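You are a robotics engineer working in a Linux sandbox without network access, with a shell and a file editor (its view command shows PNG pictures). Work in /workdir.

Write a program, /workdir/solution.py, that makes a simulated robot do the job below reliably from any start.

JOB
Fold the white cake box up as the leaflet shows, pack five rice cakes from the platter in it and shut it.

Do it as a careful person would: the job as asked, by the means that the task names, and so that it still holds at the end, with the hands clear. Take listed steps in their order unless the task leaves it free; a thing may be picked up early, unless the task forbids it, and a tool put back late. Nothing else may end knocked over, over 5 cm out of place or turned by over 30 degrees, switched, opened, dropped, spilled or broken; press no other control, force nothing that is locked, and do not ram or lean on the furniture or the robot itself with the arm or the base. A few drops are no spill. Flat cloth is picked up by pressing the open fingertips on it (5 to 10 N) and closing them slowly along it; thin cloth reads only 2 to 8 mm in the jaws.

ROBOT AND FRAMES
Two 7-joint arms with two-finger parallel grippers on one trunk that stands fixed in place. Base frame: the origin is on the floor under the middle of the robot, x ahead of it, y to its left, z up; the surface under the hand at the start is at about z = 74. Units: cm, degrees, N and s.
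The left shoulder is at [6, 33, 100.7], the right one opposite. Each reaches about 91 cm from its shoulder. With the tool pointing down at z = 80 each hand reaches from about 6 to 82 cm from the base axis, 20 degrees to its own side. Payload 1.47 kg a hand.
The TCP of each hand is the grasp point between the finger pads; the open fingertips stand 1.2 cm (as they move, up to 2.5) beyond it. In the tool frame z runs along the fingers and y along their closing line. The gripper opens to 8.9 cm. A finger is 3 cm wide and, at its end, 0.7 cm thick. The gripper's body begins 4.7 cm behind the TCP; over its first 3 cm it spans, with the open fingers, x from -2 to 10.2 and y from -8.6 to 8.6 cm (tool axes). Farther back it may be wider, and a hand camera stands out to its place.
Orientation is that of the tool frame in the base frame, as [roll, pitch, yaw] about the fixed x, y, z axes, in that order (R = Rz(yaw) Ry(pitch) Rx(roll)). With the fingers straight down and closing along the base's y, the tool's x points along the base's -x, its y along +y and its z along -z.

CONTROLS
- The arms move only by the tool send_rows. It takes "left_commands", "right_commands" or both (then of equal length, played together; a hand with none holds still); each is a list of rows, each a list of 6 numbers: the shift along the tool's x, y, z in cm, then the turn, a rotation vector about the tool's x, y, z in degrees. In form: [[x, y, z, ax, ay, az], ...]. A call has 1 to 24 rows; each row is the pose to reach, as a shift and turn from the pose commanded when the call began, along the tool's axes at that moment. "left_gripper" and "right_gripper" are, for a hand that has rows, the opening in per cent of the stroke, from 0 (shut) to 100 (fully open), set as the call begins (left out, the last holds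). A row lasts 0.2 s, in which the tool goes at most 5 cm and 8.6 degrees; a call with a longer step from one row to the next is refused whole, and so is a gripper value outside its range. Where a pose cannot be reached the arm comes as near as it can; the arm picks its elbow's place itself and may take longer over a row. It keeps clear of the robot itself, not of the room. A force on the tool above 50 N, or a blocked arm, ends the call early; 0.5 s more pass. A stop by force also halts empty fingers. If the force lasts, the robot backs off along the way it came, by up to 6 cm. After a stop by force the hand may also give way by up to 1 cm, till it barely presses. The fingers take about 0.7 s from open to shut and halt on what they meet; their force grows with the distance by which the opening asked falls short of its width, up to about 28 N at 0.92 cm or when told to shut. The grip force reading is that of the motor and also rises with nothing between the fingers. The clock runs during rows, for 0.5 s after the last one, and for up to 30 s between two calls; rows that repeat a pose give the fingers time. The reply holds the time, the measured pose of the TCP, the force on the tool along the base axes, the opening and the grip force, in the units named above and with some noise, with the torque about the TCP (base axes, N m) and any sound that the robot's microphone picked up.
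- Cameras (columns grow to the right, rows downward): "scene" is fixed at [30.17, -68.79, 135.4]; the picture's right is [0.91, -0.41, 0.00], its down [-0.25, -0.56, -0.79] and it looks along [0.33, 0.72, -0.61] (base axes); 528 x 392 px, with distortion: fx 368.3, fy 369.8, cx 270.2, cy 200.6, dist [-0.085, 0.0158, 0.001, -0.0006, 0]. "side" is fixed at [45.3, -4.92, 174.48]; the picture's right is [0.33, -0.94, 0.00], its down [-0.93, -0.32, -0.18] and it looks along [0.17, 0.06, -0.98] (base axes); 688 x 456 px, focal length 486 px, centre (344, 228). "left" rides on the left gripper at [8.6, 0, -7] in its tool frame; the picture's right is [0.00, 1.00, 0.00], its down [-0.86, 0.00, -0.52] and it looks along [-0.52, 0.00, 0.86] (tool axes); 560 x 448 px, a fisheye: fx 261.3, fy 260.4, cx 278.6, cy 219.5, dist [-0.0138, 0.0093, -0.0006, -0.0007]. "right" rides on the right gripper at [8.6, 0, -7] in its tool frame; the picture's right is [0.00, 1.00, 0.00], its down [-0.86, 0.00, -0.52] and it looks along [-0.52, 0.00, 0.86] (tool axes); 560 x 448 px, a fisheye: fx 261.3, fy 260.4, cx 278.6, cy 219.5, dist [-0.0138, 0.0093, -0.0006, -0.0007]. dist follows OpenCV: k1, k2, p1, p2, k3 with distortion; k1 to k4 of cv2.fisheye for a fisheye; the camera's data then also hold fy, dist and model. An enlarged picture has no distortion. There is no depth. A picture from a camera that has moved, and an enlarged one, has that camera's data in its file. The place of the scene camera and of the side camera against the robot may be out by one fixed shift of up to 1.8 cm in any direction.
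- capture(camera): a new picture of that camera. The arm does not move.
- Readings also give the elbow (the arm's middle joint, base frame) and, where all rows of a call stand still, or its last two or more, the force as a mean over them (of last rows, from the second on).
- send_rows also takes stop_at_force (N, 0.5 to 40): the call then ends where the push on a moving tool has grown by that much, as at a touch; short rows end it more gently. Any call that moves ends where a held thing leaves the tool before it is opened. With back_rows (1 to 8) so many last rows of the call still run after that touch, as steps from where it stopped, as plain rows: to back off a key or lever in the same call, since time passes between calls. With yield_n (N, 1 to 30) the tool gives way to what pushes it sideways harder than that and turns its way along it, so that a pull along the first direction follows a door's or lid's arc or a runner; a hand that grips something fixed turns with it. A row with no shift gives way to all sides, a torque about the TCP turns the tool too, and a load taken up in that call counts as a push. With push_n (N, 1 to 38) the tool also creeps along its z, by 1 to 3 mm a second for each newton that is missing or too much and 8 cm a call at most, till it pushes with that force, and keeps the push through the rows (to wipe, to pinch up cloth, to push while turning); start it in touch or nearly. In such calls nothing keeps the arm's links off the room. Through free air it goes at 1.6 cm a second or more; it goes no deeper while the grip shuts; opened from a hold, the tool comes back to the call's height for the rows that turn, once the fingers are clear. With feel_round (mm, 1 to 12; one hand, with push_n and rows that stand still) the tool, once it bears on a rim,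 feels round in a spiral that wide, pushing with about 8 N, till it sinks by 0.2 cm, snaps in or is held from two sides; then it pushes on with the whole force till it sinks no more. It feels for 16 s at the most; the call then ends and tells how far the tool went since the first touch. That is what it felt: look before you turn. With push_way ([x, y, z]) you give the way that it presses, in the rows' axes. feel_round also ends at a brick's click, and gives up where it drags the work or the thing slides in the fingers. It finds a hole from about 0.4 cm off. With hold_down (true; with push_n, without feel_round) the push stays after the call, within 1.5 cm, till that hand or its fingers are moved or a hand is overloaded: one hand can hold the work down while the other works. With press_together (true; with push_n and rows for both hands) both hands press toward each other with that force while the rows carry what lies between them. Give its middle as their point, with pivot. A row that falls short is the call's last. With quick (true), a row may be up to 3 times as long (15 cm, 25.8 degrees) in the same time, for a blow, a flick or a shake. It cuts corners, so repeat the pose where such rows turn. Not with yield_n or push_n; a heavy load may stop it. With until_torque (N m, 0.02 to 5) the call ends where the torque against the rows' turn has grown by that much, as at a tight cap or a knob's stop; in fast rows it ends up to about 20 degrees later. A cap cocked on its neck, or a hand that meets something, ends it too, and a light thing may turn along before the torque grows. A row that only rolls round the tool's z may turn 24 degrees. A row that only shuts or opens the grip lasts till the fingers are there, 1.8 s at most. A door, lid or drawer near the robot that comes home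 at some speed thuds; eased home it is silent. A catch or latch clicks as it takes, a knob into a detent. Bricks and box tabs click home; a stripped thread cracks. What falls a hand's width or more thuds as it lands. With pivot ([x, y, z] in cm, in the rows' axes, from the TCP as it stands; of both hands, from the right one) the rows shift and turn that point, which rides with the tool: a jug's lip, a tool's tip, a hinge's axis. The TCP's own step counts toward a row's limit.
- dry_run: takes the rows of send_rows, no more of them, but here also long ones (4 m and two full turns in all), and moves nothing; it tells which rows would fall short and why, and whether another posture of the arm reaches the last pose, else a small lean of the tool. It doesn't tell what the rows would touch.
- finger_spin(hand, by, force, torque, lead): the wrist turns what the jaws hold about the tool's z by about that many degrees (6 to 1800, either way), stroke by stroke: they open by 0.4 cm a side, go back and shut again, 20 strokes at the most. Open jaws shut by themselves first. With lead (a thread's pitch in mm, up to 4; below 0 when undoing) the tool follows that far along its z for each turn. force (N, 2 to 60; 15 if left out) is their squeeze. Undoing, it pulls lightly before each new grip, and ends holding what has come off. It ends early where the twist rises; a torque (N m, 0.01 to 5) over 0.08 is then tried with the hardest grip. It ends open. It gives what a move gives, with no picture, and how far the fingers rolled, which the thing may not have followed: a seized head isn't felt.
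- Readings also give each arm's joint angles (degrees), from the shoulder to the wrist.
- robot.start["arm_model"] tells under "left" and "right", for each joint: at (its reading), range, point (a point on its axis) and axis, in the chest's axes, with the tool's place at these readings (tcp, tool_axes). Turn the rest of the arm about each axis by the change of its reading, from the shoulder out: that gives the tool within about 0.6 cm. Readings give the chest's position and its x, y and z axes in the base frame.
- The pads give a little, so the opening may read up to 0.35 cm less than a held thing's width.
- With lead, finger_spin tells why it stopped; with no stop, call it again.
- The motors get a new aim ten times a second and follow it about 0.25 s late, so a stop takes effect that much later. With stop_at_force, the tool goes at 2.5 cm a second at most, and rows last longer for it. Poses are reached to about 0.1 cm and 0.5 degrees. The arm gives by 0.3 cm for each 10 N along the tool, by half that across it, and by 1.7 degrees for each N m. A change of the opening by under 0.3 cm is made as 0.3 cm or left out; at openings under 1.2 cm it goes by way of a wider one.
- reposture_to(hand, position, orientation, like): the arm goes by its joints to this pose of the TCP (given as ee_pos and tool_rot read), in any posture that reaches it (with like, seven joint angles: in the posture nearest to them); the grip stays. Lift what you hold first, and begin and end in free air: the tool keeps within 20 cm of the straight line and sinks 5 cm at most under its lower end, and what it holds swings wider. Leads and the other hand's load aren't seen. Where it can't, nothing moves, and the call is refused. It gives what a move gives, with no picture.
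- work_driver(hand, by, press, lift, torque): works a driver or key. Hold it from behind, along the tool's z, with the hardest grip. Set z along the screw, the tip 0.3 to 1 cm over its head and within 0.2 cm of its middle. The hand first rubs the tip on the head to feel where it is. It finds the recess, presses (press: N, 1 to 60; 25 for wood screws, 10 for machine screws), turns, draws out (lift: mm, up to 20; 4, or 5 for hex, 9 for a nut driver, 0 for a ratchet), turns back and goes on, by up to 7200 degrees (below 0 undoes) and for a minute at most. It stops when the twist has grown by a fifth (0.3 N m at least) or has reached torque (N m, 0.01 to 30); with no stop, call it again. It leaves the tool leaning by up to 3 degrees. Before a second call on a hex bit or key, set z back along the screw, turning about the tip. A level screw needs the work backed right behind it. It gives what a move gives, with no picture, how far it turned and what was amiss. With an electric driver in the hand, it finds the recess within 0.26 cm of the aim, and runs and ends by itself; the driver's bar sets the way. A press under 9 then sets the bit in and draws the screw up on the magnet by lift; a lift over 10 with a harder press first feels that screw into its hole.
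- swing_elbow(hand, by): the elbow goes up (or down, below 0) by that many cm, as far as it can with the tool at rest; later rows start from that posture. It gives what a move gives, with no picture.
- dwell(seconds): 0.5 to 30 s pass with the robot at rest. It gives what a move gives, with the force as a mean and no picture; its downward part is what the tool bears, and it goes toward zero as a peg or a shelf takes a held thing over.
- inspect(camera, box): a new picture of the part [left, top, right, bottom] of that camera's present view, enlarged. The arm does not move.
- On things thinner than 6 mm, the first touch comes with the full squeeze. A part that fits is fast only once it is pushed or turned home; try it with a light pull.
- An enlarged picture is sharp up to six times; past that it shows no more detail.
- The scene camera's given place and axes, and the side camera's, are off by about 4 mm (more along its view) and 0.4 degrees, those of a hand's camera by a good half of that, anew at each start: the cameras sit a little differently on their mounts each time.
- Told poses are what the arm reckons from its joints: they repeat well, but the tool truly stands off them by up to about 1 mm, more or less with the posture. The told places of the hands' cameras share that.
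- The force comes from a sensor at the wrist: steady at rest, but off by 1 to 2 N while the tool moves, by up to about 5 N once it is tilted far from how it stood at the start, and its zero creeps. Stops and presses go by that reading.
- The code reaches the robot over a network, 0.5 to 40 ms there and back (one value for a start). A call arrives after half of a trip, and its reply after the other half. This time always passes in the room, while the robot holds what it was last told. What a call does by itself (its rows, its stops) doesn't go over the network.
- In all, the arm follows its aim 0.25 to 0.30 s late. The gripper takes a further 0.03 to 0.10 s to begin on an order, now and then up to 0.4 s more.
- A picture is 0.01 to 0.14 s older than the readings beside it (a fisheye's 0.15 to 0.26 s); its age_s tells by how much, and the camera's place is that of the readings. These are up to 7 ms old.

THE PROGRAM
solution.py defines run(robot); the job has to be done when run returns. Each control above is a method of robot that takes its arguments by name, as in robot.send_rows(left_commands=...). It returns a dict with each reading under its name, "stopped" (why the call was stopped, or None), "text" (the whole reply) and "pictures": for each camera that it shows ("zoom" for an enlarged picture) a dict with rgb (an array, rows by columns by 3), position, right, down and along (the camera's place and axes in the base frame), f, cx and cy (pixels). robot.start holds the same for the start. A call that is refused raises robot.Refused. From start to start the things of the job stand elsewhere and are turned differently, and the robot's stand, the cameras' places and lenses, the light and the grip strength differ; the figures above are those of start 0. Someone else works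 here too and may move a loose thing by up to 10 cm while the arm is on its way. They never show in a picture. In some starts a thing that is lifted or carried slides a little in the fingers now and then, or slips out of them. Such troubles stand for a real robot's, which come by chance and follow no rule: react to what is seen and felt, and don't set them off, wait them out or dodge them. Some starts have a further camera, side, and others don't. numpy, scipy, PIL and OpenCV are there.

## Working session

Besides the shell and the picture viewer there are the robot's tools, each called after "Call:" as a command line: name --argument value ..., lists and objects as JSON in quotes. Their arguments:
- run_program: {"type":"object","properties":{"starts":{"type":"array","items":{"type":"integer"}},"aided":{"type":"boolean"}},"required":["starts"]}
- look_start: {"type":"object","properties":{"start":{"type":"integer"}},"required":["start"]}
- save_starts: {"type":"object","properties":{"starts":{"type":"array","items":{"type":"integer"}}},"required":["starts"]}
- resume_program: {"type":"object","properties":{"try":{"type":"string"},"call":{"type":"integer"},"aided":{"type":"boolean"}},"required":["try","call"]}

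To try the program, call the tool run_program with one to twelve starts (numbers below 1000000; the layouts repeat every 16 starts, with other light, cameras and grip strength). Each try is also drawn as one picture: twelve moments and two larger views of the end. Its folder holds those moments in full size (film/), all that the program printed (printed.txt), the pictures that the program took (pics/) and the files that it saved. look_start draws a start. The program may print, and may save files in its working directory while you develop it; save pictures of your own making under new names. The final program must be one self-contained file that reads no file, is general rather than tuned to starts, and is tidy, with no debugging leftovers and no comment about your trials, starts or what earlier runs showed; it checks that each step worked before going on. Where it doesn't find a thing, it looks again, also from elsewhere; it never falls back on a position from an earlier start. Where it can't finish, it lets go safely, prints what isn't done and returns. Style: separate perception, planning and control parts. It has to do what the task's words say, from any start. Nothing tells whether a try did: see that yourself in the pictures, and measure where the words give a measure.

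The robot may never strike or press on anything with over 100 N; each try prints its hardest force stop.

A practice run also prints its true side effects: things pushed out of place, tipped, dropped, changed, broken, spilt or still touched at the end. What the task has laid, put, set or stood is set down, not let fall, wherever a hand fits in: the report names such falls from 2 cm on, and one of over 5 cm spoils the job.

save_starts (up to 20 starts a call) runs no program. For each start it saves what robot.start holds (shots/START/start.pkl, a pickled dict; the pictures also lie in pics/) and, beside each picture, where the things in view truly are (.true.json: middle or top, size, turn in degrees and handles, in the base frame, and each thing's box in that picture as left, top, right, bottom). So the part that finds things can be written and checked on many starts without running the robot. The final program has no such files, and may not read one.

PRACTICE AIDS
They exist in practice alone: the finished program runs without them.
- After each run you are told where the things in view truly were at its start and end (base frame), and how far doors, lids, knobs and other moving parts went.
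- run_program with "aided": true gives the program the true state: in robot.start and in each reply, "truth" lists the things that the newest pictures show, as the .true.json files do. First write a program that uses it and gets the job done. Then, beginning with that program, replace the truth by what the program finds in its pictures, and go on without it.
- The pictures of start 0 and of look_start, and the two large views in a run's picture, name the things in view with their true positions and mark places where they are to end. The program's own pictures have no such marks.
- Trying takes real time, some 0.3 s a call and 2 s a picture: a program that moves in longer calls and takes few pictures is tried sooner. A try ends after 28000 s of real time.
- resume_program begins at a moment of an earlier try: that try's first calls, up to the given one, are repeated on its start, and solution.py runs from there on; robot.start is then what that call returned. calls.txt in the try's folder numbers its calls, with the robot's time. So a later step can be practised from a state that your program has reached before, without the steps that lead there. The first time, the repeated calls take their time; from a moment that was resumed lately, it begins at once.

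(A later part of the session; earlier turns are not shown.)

Call:
resume_program --try "073_start230" --call 270 --aided true

```text
start 230: the program ran to its end; ended at 1014 s after 273 calls; force stops 0; side effects: none; picture: runs/074_start230/film.png
truly, at the start (base frame, cm): white cake box middle [53.5, -12.7, 74.1], turned 116.0 degrees; rice cake middle [67.3, 17.3, 76.1], turned -135.0 degrees; white cake box inside top [53.4, -12.8, 74.3], turned 116.0 degrees; rice cake middle [63.1, 24.2, 76.1], turned 158.0 degrees; rice cake middle [68.4, 30.3, 76.1], turned 66.0 degrees; rice cake middle [75.2, 19.1, 76.1], turned -68.0 degrees; rice cake middle [75.9, 27.1, 76.1], turned -1.0 degrees; white cake box back wall middle [44.0, -17.4, 74.1], turned to -0.0 degrees (shut 90.0, open 0.0); white cake box right back ear middle [39.2, -7.5, 74.1], turned to 0.0 degrees (shut 90.0, open 0.0); white cake box right side middle [48.6, -2.8, 74.1], turned to -0.0 degrees (shut 90.0, open 0.0); white cake box lid middle [35.0, -21.9, 74.1], turned to -0.0 degrees (shut 90.0, open 0.0); white cake box right lid wing middle [30.3, -13.1, 74.1], turned to 0.0 degrees (shut 90.0, open 0.0); white cake box left back ear middle [49.0, -27.3, 74.1], turned to 0.0 degrees (shut 90.0, open 0.0); white cake box left side middle [58.4, -22.7, 74.1], turned to -0.0 degrees (shut 90.0, open 0.0); white cake box left lid wing middle [39.2, -31.0, 74.1], turned to 0.0 degrees (shut 90.0, open 0.0); white cake box front wall middle [63.0, -8.0, 74.1], turned to -0.0 degrees (shut 90.0, open 0.0)
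truly, at the end (base frame, cm): white cake box middle [47.1, -2.9, 74.1], turned 165.0 degrees; rice cake middle [50.4, -7.9, 75.4], turned 157.0 degrees; white cake box inside top [47.1, -3.1, 74.3], turned 165.0 degrees; rice cake middle [42.3, -5.6, 75.4], turned -135.0 degrees; rice cake middle [52.0, -1.7, 75.4], turned 50.0 degrees; rice cake middle [43.8, 0.6, 75.4], turned -68.0 degrees; rice cake middle [47.5, -3.8, 75.4], turned -16.0 degrees; white cake box left back ear middle [50.9, -12.1, 76.6], turned to 89.4 degrees (shut 90.0, open 0.0); white cake box back wall middle [45.0, -10.9, 76.6], turned to 88.0 degrees (shut 90.0, open 0.0); white cake box wall top middle [49.2, 4.6, 79.0], turned to 81.4 degrees (shut 90.0, open 0.0); white cake box lid middle [47.0, -3.6, 78.7], turned to 93.9 degrees (shut 90.0, open 0.0); white cake box left lid wing middle [54.8, -5.4, 76.8], turned to 94.2 degrees (shut 90.0, open 0.0); white cake box left side middle [55.5, -5.2, 76.6], turned to 89.5 degrees (shut 90.0, open 0.0); white cake box right back ear middle [39.3, -9.0, 76.6], turned to 89.4 degrees (shut 90.0, open 0.0); white cake box front wall middle [49.2, 5.0, 76.6], turned to 89.5 degrees (shut 90.0, open 0.0); white cake box inner wall middle [49.1, 4.3, 76.7], turned to 97.6 degrees (shut 90.0, open 0.0)
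truly, parts that move: white cake box back wall turns from 90 (shut) to 0 (open) degrees: -0 at the start, -0.1 to 90.5 on the way, 88 at the end; white cake box right back ear turns from 90 (shut) to 0 (open) degrees: 0 at the start, -17.7 to 147.2 on the way, 89.4 at the end; white cake box right side turns from 90 (shut) to 0 (open) degrees: -0 at the start, -0.1 to 142.4 on the way, 89.5 at the end; white cake box lid turns from 90 (shut) to 0 (open) degrees: -0 at the start, -0.7 to 93.9 on the way, 93.9 at the end; white cake box right lid wing turns from 90 (shut) to 0 (open) degrees: 0 at the start, 0 to 155.7 on the way, 92.5 at the end; white cake box left back ear turns from 90 (shut) to 0 (open) degrees: 0 at the start, -12.8 to 147.3 on the way, 89.4 at the end; white cake box left side turns from 90 (shut) to 0 (open) degrees: -0 at the start, -0 to 140.7 on the way, 89.5 at the end; white cake box left lid wing turns from 90 (shut) to 0 (open) degrees: 0 at the start, 0 to 159 on the way, 94.2 at the end
calls 543 real 309 s clicks 2 front=90 top=81 inner=98 back=88 lid=94 flap=86 s+=90 w+=92 e++=89 e+-=90 s-=90 w-=94 e-+=89 e--=90
```

```bash
cd /workdir && ls && wc -l src/*.py && cat src/50_job.py
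```

```text
dev
pics
runs
sheet.py
shots
solution.py
solution_v1.py
src
src_v1
start0
   88 src/00_geometry.py
  154 src/10_box.py
   92 src/15_arm.py
  514 src/20_perception.py
  450 src/30_planning.py
  142 src/40_arms.py
  521 src/50_job.py
 1961 total
# ======================================================================================
# Control of the job
# ======================================================================================

CREASE_TIME = 9           # seconds for which a crease is held bent, so that it sets
CAKE_SQUASH = 0.6         # enough to carry a cake, and far from denting it
WALL_CLEARANCE = 3.1      # a packed cake's middle keeps this far from where wings and flap go in
TRIES = 8


class Bench:
    """What is known of the box and the table, and the looks and moves that all steps share."""

    def __init__(self, robot):
        self.arms = Arms(robot)
        self.cameras = dict.fromkeys(HANDS, Calibration())
        self.box = self.planner = None
        self.views = []       # the latest ones
        self.poor_views = []  # places of the hands from which the box couldn't be made out
        self.unsure = set()   # creases that were worked on and aren't measured yet

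    # ---- looking

    def view(self, hand):
        picture = self.arms.call("capture", camera=hand)["pictures"][hand]
        return View(hand, picture, self.arms.spheres(), self.cameras[hand])

    def survey(self):
        """Find the flat blank and the platter, and calibrate the cameras on the blank."""
        views = []
        for poses in (OVERLOOK, LOOKOUT):
            for hand in reversed(HANDS):
                self.arms.travel(hand, Planner.crossing(hand, self.arms.aim[hand], poses[hand], self.arms.roll(hand)))
            views += [self.view(hand) for hand in HANDS]
        rough = search_box(views, Box((50, -10, 0), NOMINAL_TABLE), range(0, 360, 3), 50)
        box, cameras = calibrate(views, settle_box(views, rough, ()).box)
        if not fit_box(views, box).good:
            raise Setback("the blank isn't seen alike from all sides")
        self.planner = Planner(Site(views, box))
        self.box, self.cameras = box, cameras

    def locate(self):
        """Find the box and the platter anew; gives how far they have moved."""
        self.views = [self.view(hand) for hand in HANDS]
        before = self.box
        self.box, self.unsure = find_box(self.views, self.box, self.unsure)
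        return max(self.box.distance_to(before), self.planner.site.track_platter(self.views, self.box) / 2)

    def confirm(self):
        """Make sure that nothing has moved.  Where the box shows badly twice, the view is at fault."""
        eyes = np.array([self.arms.pose(hand).p for hand in HANDS])
        try:
            moved = self.locate()
        except Setback:
            if any(norm(eyes - poor).max() < 1.5 for poor in self.poor_views):
                return
            self.poor_views.append(eyes)
            raise
        if moved > 1.5:
            raise Setback("something has moved")

    def look_at(self, point, hands=HANDS):
        hand, pose = self.planner.viewpoint(self.box, point, hands)
        self.go_to({hand: pose, OTHER[hand]: LOOKOUT[OTHER[hand]]})
        return hand

    def inspect(self):
        """Locate the box and measure the creases that were worked on, from elsewhere if need be."""
        moves = [partial(self.go_to, OVERLOOK), partial(self.look_at, self.box.origin), partial(self.go_to, LOOKOUT)]
        if not HALVES & self.unsure:      # the lid shows well only from afar
            moves.insert(0, lambda: None)
        for move, least_lead in zip(moves, (7, 4, 0)):
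            move()
            try:
                self.locate()
            except Setback:
                continue
            for crease in list(self.unsure):
                box, lead = likeliest_fold(self.views, self.box, fold_states(crease))
                if lead > least_lead:
                    self.box = box
                    self.unsure.remove(crease)
            if not self.unsure:
                return
        raise Setback("the state of the box isn't seen")

    # ---- moving

    def go_to(self, goals, openings=None):
        """Bring hands through free air to poses in the base frame; one that carries a cake stays."""
        arms, openings = self.arms, openings or {}
        widths = {hand: max(arms.opening(hand), openings.get(hand, 0)) for hand in HANDS}
        goals = {hand: goal for hand, goal in goals.items()
                 if hand != arms.carrier and (hand in openings or arms.misses(hand, goal))}
        if goals:
            rolls = {hand: arms.roll(hand) for hand in HANDS}
            for hand, poses in self.planner.routes(self.box, arms.aim, rolls, widths, goals):
                arms.travel(hand, poses, openings.get(hand))

    def approach(self, starts, openings):
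        """Hover over poses in the box frame, any other hand out of the way, and look again."""
        self.go_to({**LOOKOUT, **{hand: self.box.pose(hover(pose)) for hand, pose in starts.items()}}, openings)
        self.confirm()

    def follow(self, hand, poses, step, opening=None, **options):
        """Move a hand through poses in the box frame."""
        openings = {} if opening is None else {hand: opening}
        return self.arms.move({hand: [self.box.pose(pose) for pose in poses]}, step, openings=openings, **options)

    def feel(self, hand, poses, limit=12, step=0.5):
        """The same, slowly, on a way that should be free."""
        if not self.follow(hand, poses, step, stop_at_force=limit):
            raise Setback("a finger met something on its way")

    def descend(self, hand, pose):
        self.follow(hand, [hover(pose)], 3)
        self.feel(hand, [pose])

    def assemble(self, team):
        helper = OTHER[team.hand]
        self.approach({team.hand: team.task.start, helper: team.hold}, {team.hand: team.task.opening, helper: 0})

    def hold_down(self, team, force):
        self.descend(OTHER[team.hand], team.hold)
        self.arms.press(OTHER[team.hand], force)

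    def engage(self, team, force):
        """Hold the box down with one hand and bring the other to the start of its task."""
        self.assemble(team)
        self.hold_down(team, force)
        self.confirm()
        self.descend(team.hand, team.task.start)

    def expect(self, crease, angles):
        """Note that a crease is being worked on, and how it should come to stand."""
        self.unsure.add(crease)
        self.box = self.box.folded(angles)

    def disengage(self, hand):
        """Take the working hand away, then the one that holds the box, and see what came of it."""
        self.arms.withdraw(hand)
        if self.arms.holder:
            self.arms.withdraw(self.arms.holder)
        self.inspect()

    def release(self):
        """Let go of the box wherever the hands are, and draw them back from it, the holding one last."""
        def low(hand):
            return hand != arms.carrier and arms.pose(hand).p[2] < self.box.table + 12

        arms = self.arms
        hands = sorted(HANDS, key=lambda hand: hand == arms.holder)
        for hand in filter(low, hands):
            if hand != arms.holder and arms.opening(hand) < 3:
                arms.grip(hand, 3)
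        for hand in filter(low, hands * 2):
            with contextlib.suppress(Setback):
                arms.withdraw(hand, 8)

    def take_wall(self, hand, pinch):
        self.approach({hand: pinch.start}, {hand: pinch.opening})
        self.descend(hand, pinch.start)
        self.follow(hand, [pinch.grip] * 3, 1, opening=0)
        if self.arms.opening(hand) < CARD / 2:
            raise Setback("the wall isn't between the fingers")

    def bring_to(self, wanted, *panels):
        """Slide the box, by a wall that stands, to where the next steps, on the given panels, are in reach."""
        for _ in range(TRIES):
            goal = self.box.at(self.planner.work_place(self.box, wanted, panels))
            gain = self.planner.footing(self.box, panels) - self.planner.footing(goal, panels)
            if self.box.distance_to(goal) < 3.5 and gain < 1.2:
                return
            tipped = self.box.angles["floor"]
            walls = [name for name in WALLS if self.box.angles[name] > 70 and (name != "front" or tipped < 5)]
            pinches = [Pinch(name, flip, [tipped]) for name in walls for flip in (1, -1)]
            hand, pinch, places = self.planner.slide(self.box, goal.place, pinches)
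            self.take_wall(hand, pinch)
            self.arms.move({hand: [self.box.at(place).pose(pinch.grip) for place in places]}, 1.5, 4)
            self.box = self.box.at(places[-1])
            self.arms.grip(hand, pinch.opening)
            self.disengage(hand)
        raise Setback("the box doesn't stay where it is put")


class Job(Bench):
    """The steps of the job.  Each goes on from the state that the box is found in."""

    def __init__(self, robot):
        super().__init__(robot)
        self.packed = []      # the cakes that were last seen to lie well in the box, in its frame

    def stands(self, crease, least):
        return crease not in self.unsure and self.box.angles[crease] >= least

    # ---- folding

    def lift_edge(self, hand, fold, push, top):
        """Seat a fingertip on the table, press its pad against a panel's edge and lift the edge.

        Gives whether the edge is still on the pad."""
        free, out = self.arms.force(hand), self.box.axes @ fold.out
        for height in np.arange(-0.1, -0.65, -0.1):
            self.follow(hand, [fold.pad(fold.width + 0.7, height)], 0.3)
            if (self.arms.force(hand) - free)[2] > 2:
                break
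        overtravel, lack = 1.2, 0
        for _ in range(3):
            overtravel += min(0.8, lack / 10)
            self.follow(hand, [fold.pad(fold.width - overtravel, height)], 0.4)
            lack = push - (self.arms.force(hand) - free) @ out
            if lack < 2:
                break
        give = (self.arms.pose(hand).p - self.arms.aim[hand].p) @ out + (self.arms.opening(hand) - fold.WIDE) / 2
        self.follow(hand, fold.lifting(overtravel, top), 0.45)
        if lack < push / 2:
            self.box = self.box.at(self.box.place + 0.75 * (give - overtravel) * out)
        return (self.arms.force(hand) - free) @ out > 1.5

    def fold_by_edge(self, team, peak, rest):
        hand, fold = team.hand, team.task
        flat = self.box.angles[fold.name] < 14
        self.engage(team, 29)
        self.unsure.add(fold.name)
        if flat:              # bent a little and let go, the panel stays ajar, and the finger gets under it
            self.lift_edge(hand, fold, 15, 44)
            self.follow(hand, fold.releasing(), 0.8)
        self.follow(hand, fold.raising(), 0.45)
        self.expect(fold.name, {fold.name: rest})
        self.follow(hand, [fold.bending(angle) for angle in np.linspace(80, peak, 10)], 0.5, fold.NARROW)
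        self.arms.wait(CREASE_TIME)
        self.follow(hand, [fold.bending(angle) for angle in np.linspace(peak, rest - 20, 6)], 1)
        self.disengage(hand)

    def edge_team(self, name, width, spot):
        return self.planner.choose_team(self.box, [EdgeFold(name, width, flip) for flip in (1, -1)], spot)

    def sides_up(self):
        return [side for side in (1, -1) if self.stands(("side", side), 76)]

    def fold_side(self):
        sides = [side for side in (1, -1) if side not in self.sides_up()]
        if len(sides) == 1:
            self.bring_to(FOLDING_PLACE, ("side", sides[0]))
        teams = [self.edge_team(("side", side), WALL, (-5 * side, 0)) for side in sides]
        team = max(teams, key=lambda team: team.margin - self.planner.footing(self.box, [team.task.name]))
        self.fold_by_edge(team, 152, 84)

    def fold_ear(self, side, end):
        self.bring_to(FOLDING_PLACE)
        team = self.planner.choose_team(self.box, [EarFold(side, end, flip) for flip in (1, -1)], (0, -5.5 * end))
        hand, fold, name = team.hand, team.task, ("ear", side, end)
        self.engage(team, 20)
        self.expect(name, {name: 87})
        self.follow(hand, fold.sweeping(), 0.9)
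        self.follow(hand, [fold.pressed(fold.pressing)] * 2, 0.9, fold.pressing)
        self.arms.wait(CREASE_TIME)
        self.disengage(hand)

    def roll_front(self):
        self.bring_to(FOLDING_PLACE)
        team = self.planner.choose_team(self.box, [RollOver(flip) for flip in (1, -1)], (0, 5.5))
        hand, roll = team.hand, team.task
        self.engage(team, 30)
        self.unsure.add("front")
        if self.box.angles["front"] < 14:
            self.lift_edge(hand, roll, 11, 7)
            self.follow(hand, [roll.pad(roll.width + 0.8, 1.3), roll.start], 0.6)
            if not self.lift_edge(hand, roll, 11, 24):
                raise Setback("the edge slipped off the finger")
            self.follow(hand, roll.curling(), 0.6)
            self.arms.wait(6)
            self.follow(hand, roll.letting_go(), 1.2)
        self.follow(hand, roll.straddling()[:1], 2, roll.STRADDLE)
        self.follow(hand, roll.straddling(), 0.7)
        for pose, opening in roll.rolling():
            self.follow(hand, [pose], 0.4, opening, turn=3)
        self.lock_front(hand, roll)
        self.disengage(hand)

    def lock_front(self, hand, roll):
        """Pinch the double wall shut, ever lower, then press its tabs into their slots."""
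        for height in (1.0, 0.45, 0.45, 0.45):
            self.follow(hand, [roll.pinch(height, 3)] * 2, 0.4, 3)
            self.follow(hand, [roll.pinch(height, 1)] * 4, 0.5, 0)
            width = self.arms.opening(hand)
            self.arms.grip(hand, 3)
            if abs(width - WALL_TOP - CARD) < 0.25:
                break
        else:
            raise Setback("the inner wall doesn't go down")
        self.expect("front", {**LOCKED_FRONT, ("side", 1): 89, ("side", -1): 89})
        self.follow(hand, [roll.on_rim(0, 1)], 1.5)
        for across in (0, 4.7, -4.7):
            self.follow(hand, [roll.on_rim(across, 1)] * 3, 1.5, 0)
            self.follow(hand, [roll.on_rim(across, -0.25)] * 2 + [roll.on_rim(across, 1)], 0.4)
            if self.arms.clicks >= 2:
                break

    def rock(self, peak, rest, expected):
        """Rock the tray on its back crease to an angle, hold it there if that bends the crease, and let it rest."""
        now = self.box.angles["floor"]
        pinches = [Pinch(("side", side), -side, [now, peak, rest]) for side in (1, -1)]
        hand, pinch = self.planner.choose_hand(self.box, pinches)
        self.take_wall(hand, pinch)
        self.unsure |= HALVES
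        self.box = self.box.folded(expected)
        self.follow(hand, pinch.rocking(now, peak), 1, turn=4)
        if peak > rest:
            self.arms.wait(CREASE_TIME)
            self.follow(hand, pinch.rocking(peak, rest), 1, turn=4)
        self.arms.grip(hand, pinch.opening)
        self.disengage(hand)

    def fold_back(self):
        """Fold the back wall against the ears.  The box is left resting on its lid, which the table then backs."""
        self.bring_to(CLOSING_PLACE, ("wing", 1))
        self.rock(90, 34, {"floor": 33, "back": 0})

    def rests_on_lid(self):
        return self.stands("floor", 15)

    def fold_lid_part(self, name, spot, peak, rest):
        if not self.rests_on_lid():
            self.fold_back()
        self.bring_to(CLOSING_PLACE, name)
        self.fold_by_edge(self.edge_team(name, TUCK, spot), peak, rest)

    def fold_wing(self, side):
        self.fold_lid_part(("wing", side), (-4.5 * side, 22), 165, 93)

    def fold_flap(self):
        self.fold_lid_part("flap", (0, 16.5), 116, 64)

    def set_upright(self):
        if not self.rests_on_lid():
            self.fold_back()
        self.rock(-2, -2, {"floor": 0, "back": 38})

    def shut_lid(self):
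        self.bring_to(CLOSING_PLACE)
        hand, push, tuck = self.planner.choose_pair(self.box, [LidFork(1), LidFork(-1)], [FlapTuck(1), FlapTuck(-1)])
        arms, helper = self.arms, OTHER[hand]
        self.engage(Team(hand, push, tuck.start, 0), 15)
        self.expect("back", {"back": 89, "lid": 91 - tuck.SLOPE})
        self.follow(hand, push.standing_up(), 1.5)
        self.follow(hand, [push.lowering(92)], 1, push.FORK)
        self.feel(hand, [push.lowering(slope) for slope in (80, 70, 60, 50, 42, 34, tuck.SLOPE)], 15)
        arms.withdraw(helper)
        self.follow(helper, tuck.above_flap()[:1] * 2, 2)
        self.confirm()
        self.follow(helper, tuck.above_flap(), 2)
        self.follow(helper, [tuck.tucking(tuck.SLOPE, droop) for droop in range(0, 101, 20)], 0.5)
        slopes, poses = zip(*tuck.guiding())
        if not arms.move({hand: [self.box.pose(push.lowering(slope)) for slope in slopes],
                          helper: [self.box.pose(pose) for pose in poses]}, stop_at_force=15):
            raise Setback("the lid is caught")
        arms.withdraw(helper, 10)
        self.expect("back", {**SHUT_LID, "flap": 90, ("wing", 1): 90, ("wing", -1): 90})
        self.feel(hand, [push.lowering(slope) for slope in (6, 3, 0, -1)], 20, 0.4)
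        arms.wait(CREASE_TIME)
        arms.withdraw(hand, 18)
        self.inspect()

    def is_shut(self):
        hidden = not any(self.box.holds(cake) for cake in self.cakes_in(self.views))
        return hidden and self.stands("back", 80) and self.stands("lid", 175 - self.box.angles["back"])

    # ---- packing

    def cakes_in(self, views):
        """All cakes that some views show."""
        cakes = []
        for view in views:
            cakes += [cake for cake in find_cakes(view, self.box, self.planner.site)
                      if all(norm(cake - other) > 0.7 * CAKE_WIDTH for other in cakes)]
        return cakes

    def count_packed(self):
        self.look_at(self.box.origin, ["left"])
        self.inspect()
        cakes = self.cakes_in(self.views[:1])
        self.packed = [self.box.to_box(cake) for cake in cakes if self.box.holds(cake, WALL_CLEARANCE)]

    def find_loose_cake(self):
        """A cake that isn't packed, on the platter or wherever it has got to, and the cakes round it."""
        site = self.planner.site
        for look in (lambda: [self.look_at(site.platter)], lambda: self.go_to(OVERLOOK) or HANDS,
                     lambda: [self.look_at(self.box.origin)], lambda: self.go_to(LOOKOUT) or HANDS):
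            views = [self.view(hand) for hand in look()]
            site.track_platter(views, self.box)
            cakes = self.cakes_in(views)
            loose = [cake for cake in cakes if not self.box.holds(cake, WALL_CLEARANCE)]
            if loose:
                cake = min(loose, key=lambda cake: cake[0])
                return cake, [other for other in cakes if other is not cake]
        raise Setback("no cake is seen")

    def take_cake(self):
        arms = self.arms
        cake, others = self.find_loose_cake()
        hand, grip = self.planner.choose_grip(self.box, cake, others)
        self.go_to({hand: hover(grip), OTHER[hand]: LOOKOUT[OTHER[hand]]}, {hand: 6.5})
        for back in (HOVER, 2.8):
            arms.move({hand: [hover(grip, back)] * 2}, 2)
            seen = min(self.cakes_in([self.view(hand)]), key=lambda seen: norm(seen - cake), default=None)
            if seen is None or norm(seen - cake) > 1.5:
                raise Setback("the cake has moved")
            grip, cake = grip.shifted(seen - cake), seen
        if not arms.move({hand: [hover(grip, 2.4), grip]}, 0.3, stop_at_force=3):
            raise Setback("a finger met something beside the cake")
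        arms.grip_softly(hand, CAKE_WIDTH, CAKE_SQUASH)
        arms.carrier = hand

    def check_carried(self):
        arms = self.arms
        if arms.carrier and not cake_in_hand(self.view(arms.carrier), arms.pose(arms.carrier)):
            arms.carrier = None
            raise Setback("the cake isn't between the fingers")

    def set_down(self, pose):
        """Lower the carried cake to a pose in the base frame, or until it stands, and let go."""
        arms, hand = self.arms, self.arms.carrier
        arms.move({hand: [pose.shifted(-0.1 * Z)]}, 0.4, stop_at_force=3)
        if arms.pose(hand).p[2] > pose.p[2] + 1.2:
            raise Setback("the cake met something on its way down")
        arms.carrier = None
        arms.grip(hand, 5.2)
        arms.withdraw(hand, 9)

    def pack_cake(self):
        arms = self.arms
        if not arms.carrier:
            self.take_cake()
        hand = arms.carrier
        place = self.planner.cake_place(self.box, [self.box.to_base(cake) for cake in self.packed])
        goal = self.planner.choose_release(self.box, hand, place, arms.roll(hand))
        way = self.planner.carrying(hand, self.box, arms.aim[hand], self.box.pose(goal), arms.roll(hand))
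        arms.move({hand: way[:1] * 2}, 1)
        self.check_carried()
        arms.move({hand: way + way[-1:]}, 2.5)
        self.check_carried()
        self.confirm()
        self.set_down(self.box.pose(goal))
        self.count_packed()

    # ---- after a setback, and at the end

    def recover(self):
        """Let go of the box and see anew how everything stands."""
        if self.box:
            self.release()
            if any(self.stands(half, 5) for half in HALVES):
                self.unsure |= {"back"} if self.packed else HALVES
            self.go_to(OVERLOOK)
            self.inspect()
            if self.stands("back", 15) and not self.stands("lid", 25) and not self.arms.carrier:
                self.count_packed()

    def stand_clear(self):
        """Put down what is held and take both hands away."""
        arms = self.arms
        if arms.carrier:
            pose = arms.aim[arms.carrier]
            arms.move({arms.carrier: [pose.shifted(Z * (self.box.table + 3 - pose.p[2]))]}, 0.4, stop_at_force=3)
            self.set_down(arms.aim[arms.carrier])
        if self.box:
            self.release()
            self.go_to(OVERLOOK)

    def hands_clear(self):
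        return all(self.arms.pose(hand).p[2] > OVERLOOK[hand].p[2] - 5 for hand in HANDS)


class Step(NamedTuple):
    name: str
    action: object
    done: object


def plan_steps(job):
    def fold(name, action, crease, least):
        return Step(name, action, partial(job.stands, crease, least))

    sides, ends = {1: "right", -1: "left"}, {-1: "front", 1: "back"}
    steps = [Step("find the blank and the platter", job.survey, lambda: job.box is not None)]
    steps += [Step(f"fold up side wall {n}", job.fold_side, lambda n=n: len(job.sides_up()) >= n) for n in (1, 2)]
    steps += [fold(f"fold in the {sides[s]} {ends[end]} ear", partial(job.fold_ear, s, end), ("ear", s, end), 70)
              for end in ends for s in sides]
    steps += [fold("roll the front wall over its ears", job.roll_front, "front", 85),
              Step("fold up the back wall", job.fold_back, job.rests_on_lid)]
    steps += [fold(f"fold in the {sides[s]} wing", partial(job.fold_wing, s), ("wing", s), 86) for s in sides]
    steps += [fold("fold in the flap", job.fold_flap, "flap", 50),
              fold("set the box on its floor, with the lid up", job.set_upright, "back", 15)]
    steps += [Step(f"pack cake {n}", job.pack_cake, lambda n=n: len(job.packed) >= n) for n in range(1, CAKES + 1)]
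    return steps + [Step("shut the lid", job.shut_lid, job.is_shut)]


def attempt(job, step):
    """Try a step until it is seen to be done."""
    troubled = False
    for _ in range(TRIES):
        try:
            if troubled:
                job.recover()
            troubled = False
            if not step.done():
                step.action()
            if step.done():
                return True
        except Setback as setback:
            print(f"{step.name}: {setback}")
            troubled = True
    return False


def run(robot):
    job = Job(robot)
    left = list(itertools.dropwhile(partial(attempt, job), plan_steps(job)))
    attempt(job, Step("take the hands away", job.stand_clear, job.hands_clear))
    print("Not done: " + "; ".join(step.name for step in left) if left else "The box is folded, packed and shut.")
```

```bash
cd /workdir && cat src/40_arms.py src/00_geometry.py src/10_box.py && cat dev/build.py
```

```text
# ======================================================================================
# Control of the arms
# ======================================================================================

MAX_ROWS = 24
ARM_STIFFNESS = 30        # N for each cm that a hand is pressed down


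class Arms:
    """Sends the hands along paths of poses and keeps the robot's latest readings."""

    def __init__(self, robot):
        self.robot, self.readings = robot, dict(robot.start)
        self.aim = {hand: self.pose(hand) for hand in HANDS}
        self.clicks = 0
        self.holder = None    # the hand that holds the box down
        self.carrier = None   # the hand that holds a cake

    def call(self, control, **arguments):
        try:
            reply = getattr(self.robot, control)(**arguments)
        except self.robot.Refused as refusal:
            raise Setback(f"{control} was refused: {refusal}") from refusal
        self.readings.update(reply)
        self.clicks += sum(line.count("click") for line in reply["text"].splitlines() if "heard" in line)
        return reply

    def pose(self, hand):
        turn = Rotation.from_euler("xyz", self.readings[f"{hand}_tool_rot"], degrees=True)
        return Pose(vec(*self.readings[f"{hand}_ee_pos"]), turn.as_matrix())

    def force(self, hand):
        return vec(*self.readings[f"{hand}_wrist_force"])

    def opening(self, hand):
        return self.readings[f"{hand}_gripper_width"]

    def roll(self, hand):
        return self.readings[f"{hand}_joint angles"][6] * (1 if hand == "left" else -1)

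    def posture(self, hand):
        return Postures(hand, [self.pose(hand)], self.opening(hand))

    def spheres(self):
        return np.vstack([self.posture(hand).spheres[0] for hand in HANDS])

    def rows(self, paths, step, turn):
        """Paths of equal length cut into rows, each with a pose for every moving hand."""
        rows, last = [], self.aim
        for poses in zip(*paths.values()):
            goal = dict(zip(paths, poses))
            shifts = {hand: goal[hand].p - last[hand].p for hand in paths}
            turns = {hand: rotation_vector(goal[hand].R @ last[hand].R.T) for hand in paths}
            count = 1 + int(max(max(norm(shifts[hand]) / step, norm(turns[hand]) / turn) for hand in paths))
            for share in np.arange(1, count + 1) / count:
                rows.append({hand: Pose(last[hand].p + share * shifts[hand],
                                        rotation(share * turns[hand]) @ last[hand].R) for hand in paths})
            last = goal
        return rows

    def send(self, rows, openings, options):
        arguments = {f"{hand}_gripper": float(np.clip(width / STROKE, 0, 1) * 100) for hand, width in openings.items()}
        for hand in rows[0]:
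            p, R = self.aim[hand]
            arguments[f"{hand}_commands"] = [
                [*((row[hand].p - p) @ R).tolist(), *rotation_vector(R.T @ row[hand].R).tolist()] for row in rows]
        return self.call("send_rows", **arguments, **options)

    def move(self, paths, step=3.0, turn=7.0, openings=None, **options):
        """Play the hands' paths together.  Gives False if a touch ended them early."""
        rows, openings, restarts = self.rows(paths, step, turn), openings or {}, 0
        while rows:
            batch, rows = rows[:MAX_ROWS], rows[MAX_ROWS:]
            holding = [hand for hand in paths if hand not in openings and self.opening(hand) > CARD / 2]
            reply = self.send(batch, openings, options)
            stopped, short = reply["stopped"], "out of reach" in reply["text"]
            aimed, halted = dict(self.aim), HANDS if stopped else paths if short else ()
            self.aim.update({**batch[-1], **{hand: self.pose(hand) for hand in halted}})
            if stopped and "left the tool" in stopped and restarts < 4:     # also said of card that is only touched
                if any(self.opening(hand) < CARD / 2 for hand in holding):
                    raise Setback("the card has slipped out of the fingers")
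                if self.holder not in (None, *paths):
                    self.move({self.holder: [aimed[self.holder]] * 3}, 0.4)
                done = int(re.search(r"row (\d+)|$", stopped).group(1) or 1) - 1
                rows, restarts = batch[min(done, len(batch) - 1):] + rows, restarts + 1
            elif stopped and "as much as was asked" in stopped:
                return False
            elif stopped:
                raise Setback(stopped)
            elif short and any(self.misses(hand, batch[-1][hand]) for hand in paths):
                raise Setback("a pose is out of reach")
            else:
                openings = {}
            if rows and (stopped or short):
                rows = self.rows({hand: [row[hand] for row in rows] for hand in paths}, step + 0.1, turn + 0.1)
        return True

    def misses(self, hand, goal):
        pose = self.pose(hand)
        return norm(pose.p - goal.p) > 1.0 or norm(rotation_vector(pose.R @ goal.R.T)) > 4

    def grip(self, hand, opening):
        self.move({hand: [self.aim[hand]] * 3}, openings={hand: opening})

    def grip_softly(self, hand, width, squash):
        """Close on a soft thing of some width in short steps, until it is squashed by about that much."""
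        for _ in range(8):
            if self.opening(hand) > width - squash + 0.16:
                self.send([{hand: self.aim[hand]}], {hand: min(self.opening(hand) - 0.32, width + 0.07)}, {})
                self.wait(0.5)
                self.aim[hand] = self.pose(hand)

    def travel(self, hand, poses, opening=None):
        """Go through free air with the elbow up, and come to rest."""
        elbow, wanted = vec(*self.readings[f"{hand}_elbow"]), self.posture(hand).elbow[0]
        if norm(wanted - elbow) > 2.5 and wanted[2] - elbow[2] > 0.3:
            self.call("swing_elbow", hand=hand, by=float(max(1.0, wanted[2] - elbow[2])))
            self.aim[hand] = self.pose(hand)
        self.move({hand: poses + poses[-1:]}, 4.0, 8.3, {} if opening is None else {hand: opening})
        self.aim[hand] = self.pose(hand)

    def press(self, hand, force):
        """Lower a hand that hovers just over something until it presses with about that force."""
        start, free, self.holder = self.pose(hand), self.force(hand), hand
        lack = force
        for _ in range(6):
            self.move({hand: [self.aim[hand].shifted(-Z * lack / ARM_STIFFNESS)] * 3}, 0.4)
            lack = force - (self.force(hand) - free)[2]
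            if lack < 0.17 * force or start.p[2] - self.pose(hand).p[2] > 1.5:
                break
        if lack > 0.4 * force:
            raise Setback("the holding finger finds nothing to press on")

    def withdraw(self, hand, distance=HOVER):
        """Rise a little, then draw back along the fingers."""
        risen = hover(self.aim[hand], 0.7).shifted(Z * 1.0)
        self.holder = None if hand == self.holder else self.holder
        self.move({hand: [risen] + [hover(risen, distance - 1.7)] * 2})
        self.aim[hand] = self.pose(hand)

    def wait(self, seconds):
        self.call("dwell", seconds=seconds)
"""Fold a one-piece cake box, pack five rice cakes from the platter in it and shut it.

The file has five parts: geometry, the models of the box and the arms, perception,
planning and control.  Lengths are in cm, angles in degrees and forces in N.
"""
import contextlib
import itertools
import re
from functools import cached_property, partial
from typing import NamedTuple

import cv2
import numpy as np
from scipy import ndimage, signal, stats
from scipy.optimize import least_squares
from scipy.spatial.distance import cdist
from scipy.spatial.transform import Rotation

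# ======================================================================================
# Geometry
# ======================================================================================

X, Y, Z = np.eye(3)


class Setback(Exception):
    """A move or a step did not go as planned."""


def vec(*values):
    return np.array(values, float)


def norm(v):
    return np.linalg.norm(v, axis=-1)


def unit(v):
    return v / norm(v)[..., None]


def cos(degrees):
    return np.cos(np.radians(degrees))


def sin(degrees):
    return np.sin(np.radians(degrees))


def bearing(v):
    return np.degrees(np.arctan2(v[1], v[0]))


def heading(degrees):
    return vec(cos(degrees), sin(degrees), 0)


def wrap(degrees):
    return (degrees + 180) % 360 - 180


def rotation(vector):
    """The matrix of a rotation vector given in degrees."""
    return cv2.Rodrigues(np.radians(vector).astype(float))[0]


def rotation_vector(matrix):
    return Rotation.from_matrix(matrix).as_rotvec(degrees=True)


def along_polygon(corners, step):
    """Points at most `step` apart round a closed polygon."""
    sides = zip(corners, np.roll(corners, -1, 0))
    return np.vstack([np.linspace(a, b, int(norm(b - a) / step) + 1, endpoint=False) for a, b in sides])


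class Pose(NamedTuple):
    p: np.ndarray
    R: np.ndarray

    def shifted(self, by):
        return Pose(self.p + by, self.R)

    def turned(self, about, vector):
        turn = rotation(vector)
        return Pose(about + turn @ (self.p - about), turn @ self.R)


# ======================================================================================
# Model of the box
#
# Box frame: origin on the table under the middle of the floor, x to the box's right,
# y towards the lid, z up.  Panel outlines are given for the flat blank.  The box can rock
# on its back crease, so the angles of the floor and of the back wall count from the table.
# ======================================================================================

CARD = 0.3                # thickness of the card
SIDE_X = 8.65             # creases of the side walls
END_Y = 8.15              # creases of the front and the back wall
WALL = 4.82               # height of the walls, from crease to crease
WALL_TOP = 0.66           # strip between the front wall and the inner wall
INNER = 4.67              # height of the inner wall
WING_X = 8.25             # creases of the lid's wings
LID = 15.28               # length of the lid
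TUCK = 3.9                # width of the wings and of the flap
EAR_Y = 7.85              # creases of the ears
EAR = {-1: 5.95, 1: 5.45}  # length of the front (-1) and the back (1) ears
RIM_Z = WALL + CARD       # top of the finished tray
FRONT_Y = -END_Y + WALL_TOP / 2   # middle of the finished, double front wall
FLAP_Y = END_Y + WALL + LID

CAKES = 5
CAKE_WIDTH = 4.4
CAKE_HEIGHT = 2.2
PLATTER_RADIUS = 11.5
PLATTER_HEIGHT = 1.0
CAKE_PLACES = [(-4.3, 3.7), (4.3, 3.7), (-4.3, -2.7), (4.3, -2.7), (0.0, 0.5)]


class Panel(NamedTuple):
    parent: str           # the panel that it hangs on
    hinge: np.ndarray     # a point of its crease
    out: np.ndarray       # direction from the crease into the panel
    outline: np.ndarray


def build_panels():
    def panel(parent, hinge, out, outline):
        return Panel(parent, vec(*hinge, CARD / 2), out, np.array(outline, float))

    def mirrored(half):
        return half + [(-x, y) for x, y in reversed(half)]

    top, inner, edge = -END_Y - WALL, -END_Y - WALL - WALL_TOP, -END_Y - WALL - WALL_TOP - INNER
    back = END_Y + WALL
    panels = {
        "floor": panel(None, (0, END_Y), -Y, mirrored([(SIDE_X, -END_Y), (SIDE_X, END_Y)])),
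        "front": panel("floor", (0, -END_Y), -Y, mirrored([(8.8, -END_Y), (8.8, top)])),
        "top": panel("front", (0, top), -Y, mirrored([(8.4, top), (8.4, inner)])),
        "inner": panel("top", (0, inner), -Y, mirrored([(8.35, inner), (8.1, edge)])),
        "back": panel(None, (0, END_Y), Y, mirrored([(SIDE_X, END_Y), (SIDE_X, back)])),
        "lid": panel("back", (0, back), Y, mirrored([(WING_X, back), (WING_X, FLAP_Y)])),
        "flap": panel("lid", (0, FLAP_Y), Y, mirrored([(7.7, FLAP_Y), (6.55, FLAP_Y + TUCK)])),
    }
    wing = [(8.25, 13.55), (9.0, 13.75), (9.8, 14.3), (10.6, 15.15), (11.4, 16.4),
            (12.15, 17.95), (12.15, 26.1), (8.25, 27.5)]
    tab = [(3.0, edge), (3.2, edge - 0.35), (6.3, edge - 0.35), (6.5, edge)]
    for s in (1, -1):
        panels["tab", s] = panel("inner", (s * 4.75, edge), -Y, np.multiply(tab, (s, 1)))
        side = [(SIDE_X, -EAR_Y), (13.45, -EAR_Y), (13.45, EAR_Y), (SIDE_X, EAR_Y)]
        panels["side", s] = panel("floor", (s * SIDE_X, 0), s * X, np.multiply(side, (s, 1)))
        panels["wing", s] = panel("lid", (s * WING_X, 22), s * X, np.multiply(wing, (s, 1)))
        for end in (1, -1):
            tip = EAR_Y + EAR[end]
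            ear = [(8.95, EAR_Y), (8.95, tip), (12.2, tip), (13.25, tip - 2), (13.25, EAR_Y)]
            panels["ear", s, end] = panel(("side", s), (0, end * EAR_Y), end * Y, np.multiply(ear, (s, end)))
    return panels


PANELS = build_panels()
WALLS = [("side", 1), ("side", -1), "front"]
HALVES = {"floor", "back"}   # one of the two lies on the table
LOCKED_FRONT = {"front": 89.5, "top": 82, "inner": 98}
SHUT_LID = {"back": 89, "lid": 91}


def fold_states(crease):
    """The states near which a crease, with those that bend along with it, may be found."""
    if crease == "front":
        curled = [{"front": a, "top": 1.5 * a, "inner": 3} for a in range(3, 50, 6)]
        return curled + [{"front": a, "top": a + 6, "inner": 35} for a in range(30, 76, 9)] + [LOCKED_FRONT]
    if crease == "back":
        return [{"back": a, "lid": b} for a in range(89, 0, -12) for b in range(91, 0, -11)]
    return [{crease: a} for a in range(4, 120, 8)]


def lineage(name):
    """A panel and all that it hangs on, up to the floor."""
    return [name] + lineage(PANELS[name].parent) if name else []


class Box:
    """Where the box lies and how far each of its creases is folded."""

    def __init__(self, place, table, angles=()):
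        self.place = np.array(place, float)      # x, y and yaw in the base frame
        self.table = table
        self.angles = {**dict.fromkeys(PANELS, 0.0), **dict(angles)}

    def at(self, place):
        return Box(place, self.table, self.angles)

    def folded(self, angles):
        return Box(self.place, self.table, {**self.angles, **angles})

    @property
    def axes(self):
        return rotation(Z * self.place[2])

    @property
    def origin(self):
        return vec(*self.place[:2], self.table)

    def to_base(self, points):
        return self.origin + points @ self.axes.T

    def to_box(self, points):
        return (points - self.origin) @ self.axes

    def pose(self, pose):
        return Pose(self.to_base(pose.p), self.axes @ pose.R)

    @cached_property
    def frames(self):
        """For each panel, the pose that takes it from the flat blank to where it stands in the box frame."""
        frames = {None: Pose(np.zeros(3), np.eye(3))}
        for name, panel in PANELS.items():
            own = frames[None].turned(panel.hinge, np.cross(panel.out, Z) * self.angles[name])
            p, R = frames[panel.parent]
            frames[name] = Pose(p + R @ own.p, R @ own.R)
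        return frames

    def corners(self, name):
        """A panel's outline in the box frame."""
        outline, (p, R) = PANELS[name].outline, self.frames[name]
        return p + np.column_stack([outline, np.full(len(outline), CARD / 2)]) @ R.T

    def edge_points(self, step=1.0):
        """Points along the edges of all panels, in the box frame."""
        return np.vstack([along_polygon(self.corners(name), step) for name in PANELS])

    def holds(self, point, clearance=0.0):
        """Whether a point lies over the floor, that far from the walls."""
        x, y, _ = self.to_box(point)
        return abs(x) < SIDE_X - clearance and -END_Y + clearance + WALL_TOP < y < END_Y

    def distance_to(self, other):
        """How far the floor's corners lie from those of another box."""
        corners = self.corners("floor")
        return norm(self.to_base(corners) - other.to_base(corners)).max()


"""build.py [final] [resume=RUN:STEP] [last=N] [retry=0] [extra=file]"""
import sys,glob,pickle,zlib,base64
a=dict((x.split('=')+[1])[:2] for x in sys.argv[1:])
s='\n\n'.join(open(f).read().rstrip('\n')+'\n' for f in sorted(glob.glob('/workdir/src/*.py')))
if 'final' not in a:
    R=''
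    if 'resume' in a:
        r,st=a['resume'].split(':'); d=sorted(glob.glob(f'/workdir/runs/{r}*'))[0]
        b=pickle.loads(zlib.decompress(open(d+'/states.z','rb').read()))[int(st)]; R=base64.b64encode(zlib.compress(b)).decode()
        print('resume',d.split('/')[-1],'call',pickle.loads(b)['n'])
    s+=f"\nRESUME={R!r}\nLAST={a.get('last',99)}\nRETRY={a.get('retry',1)}\n"+open('/workdir/dev/dbg.py').read()
    if 'extra' in a: s+=open(a['extra']).read()
compile(s,'solution.py','exec'); open('/workdir/solution.py','w').write(s)
```

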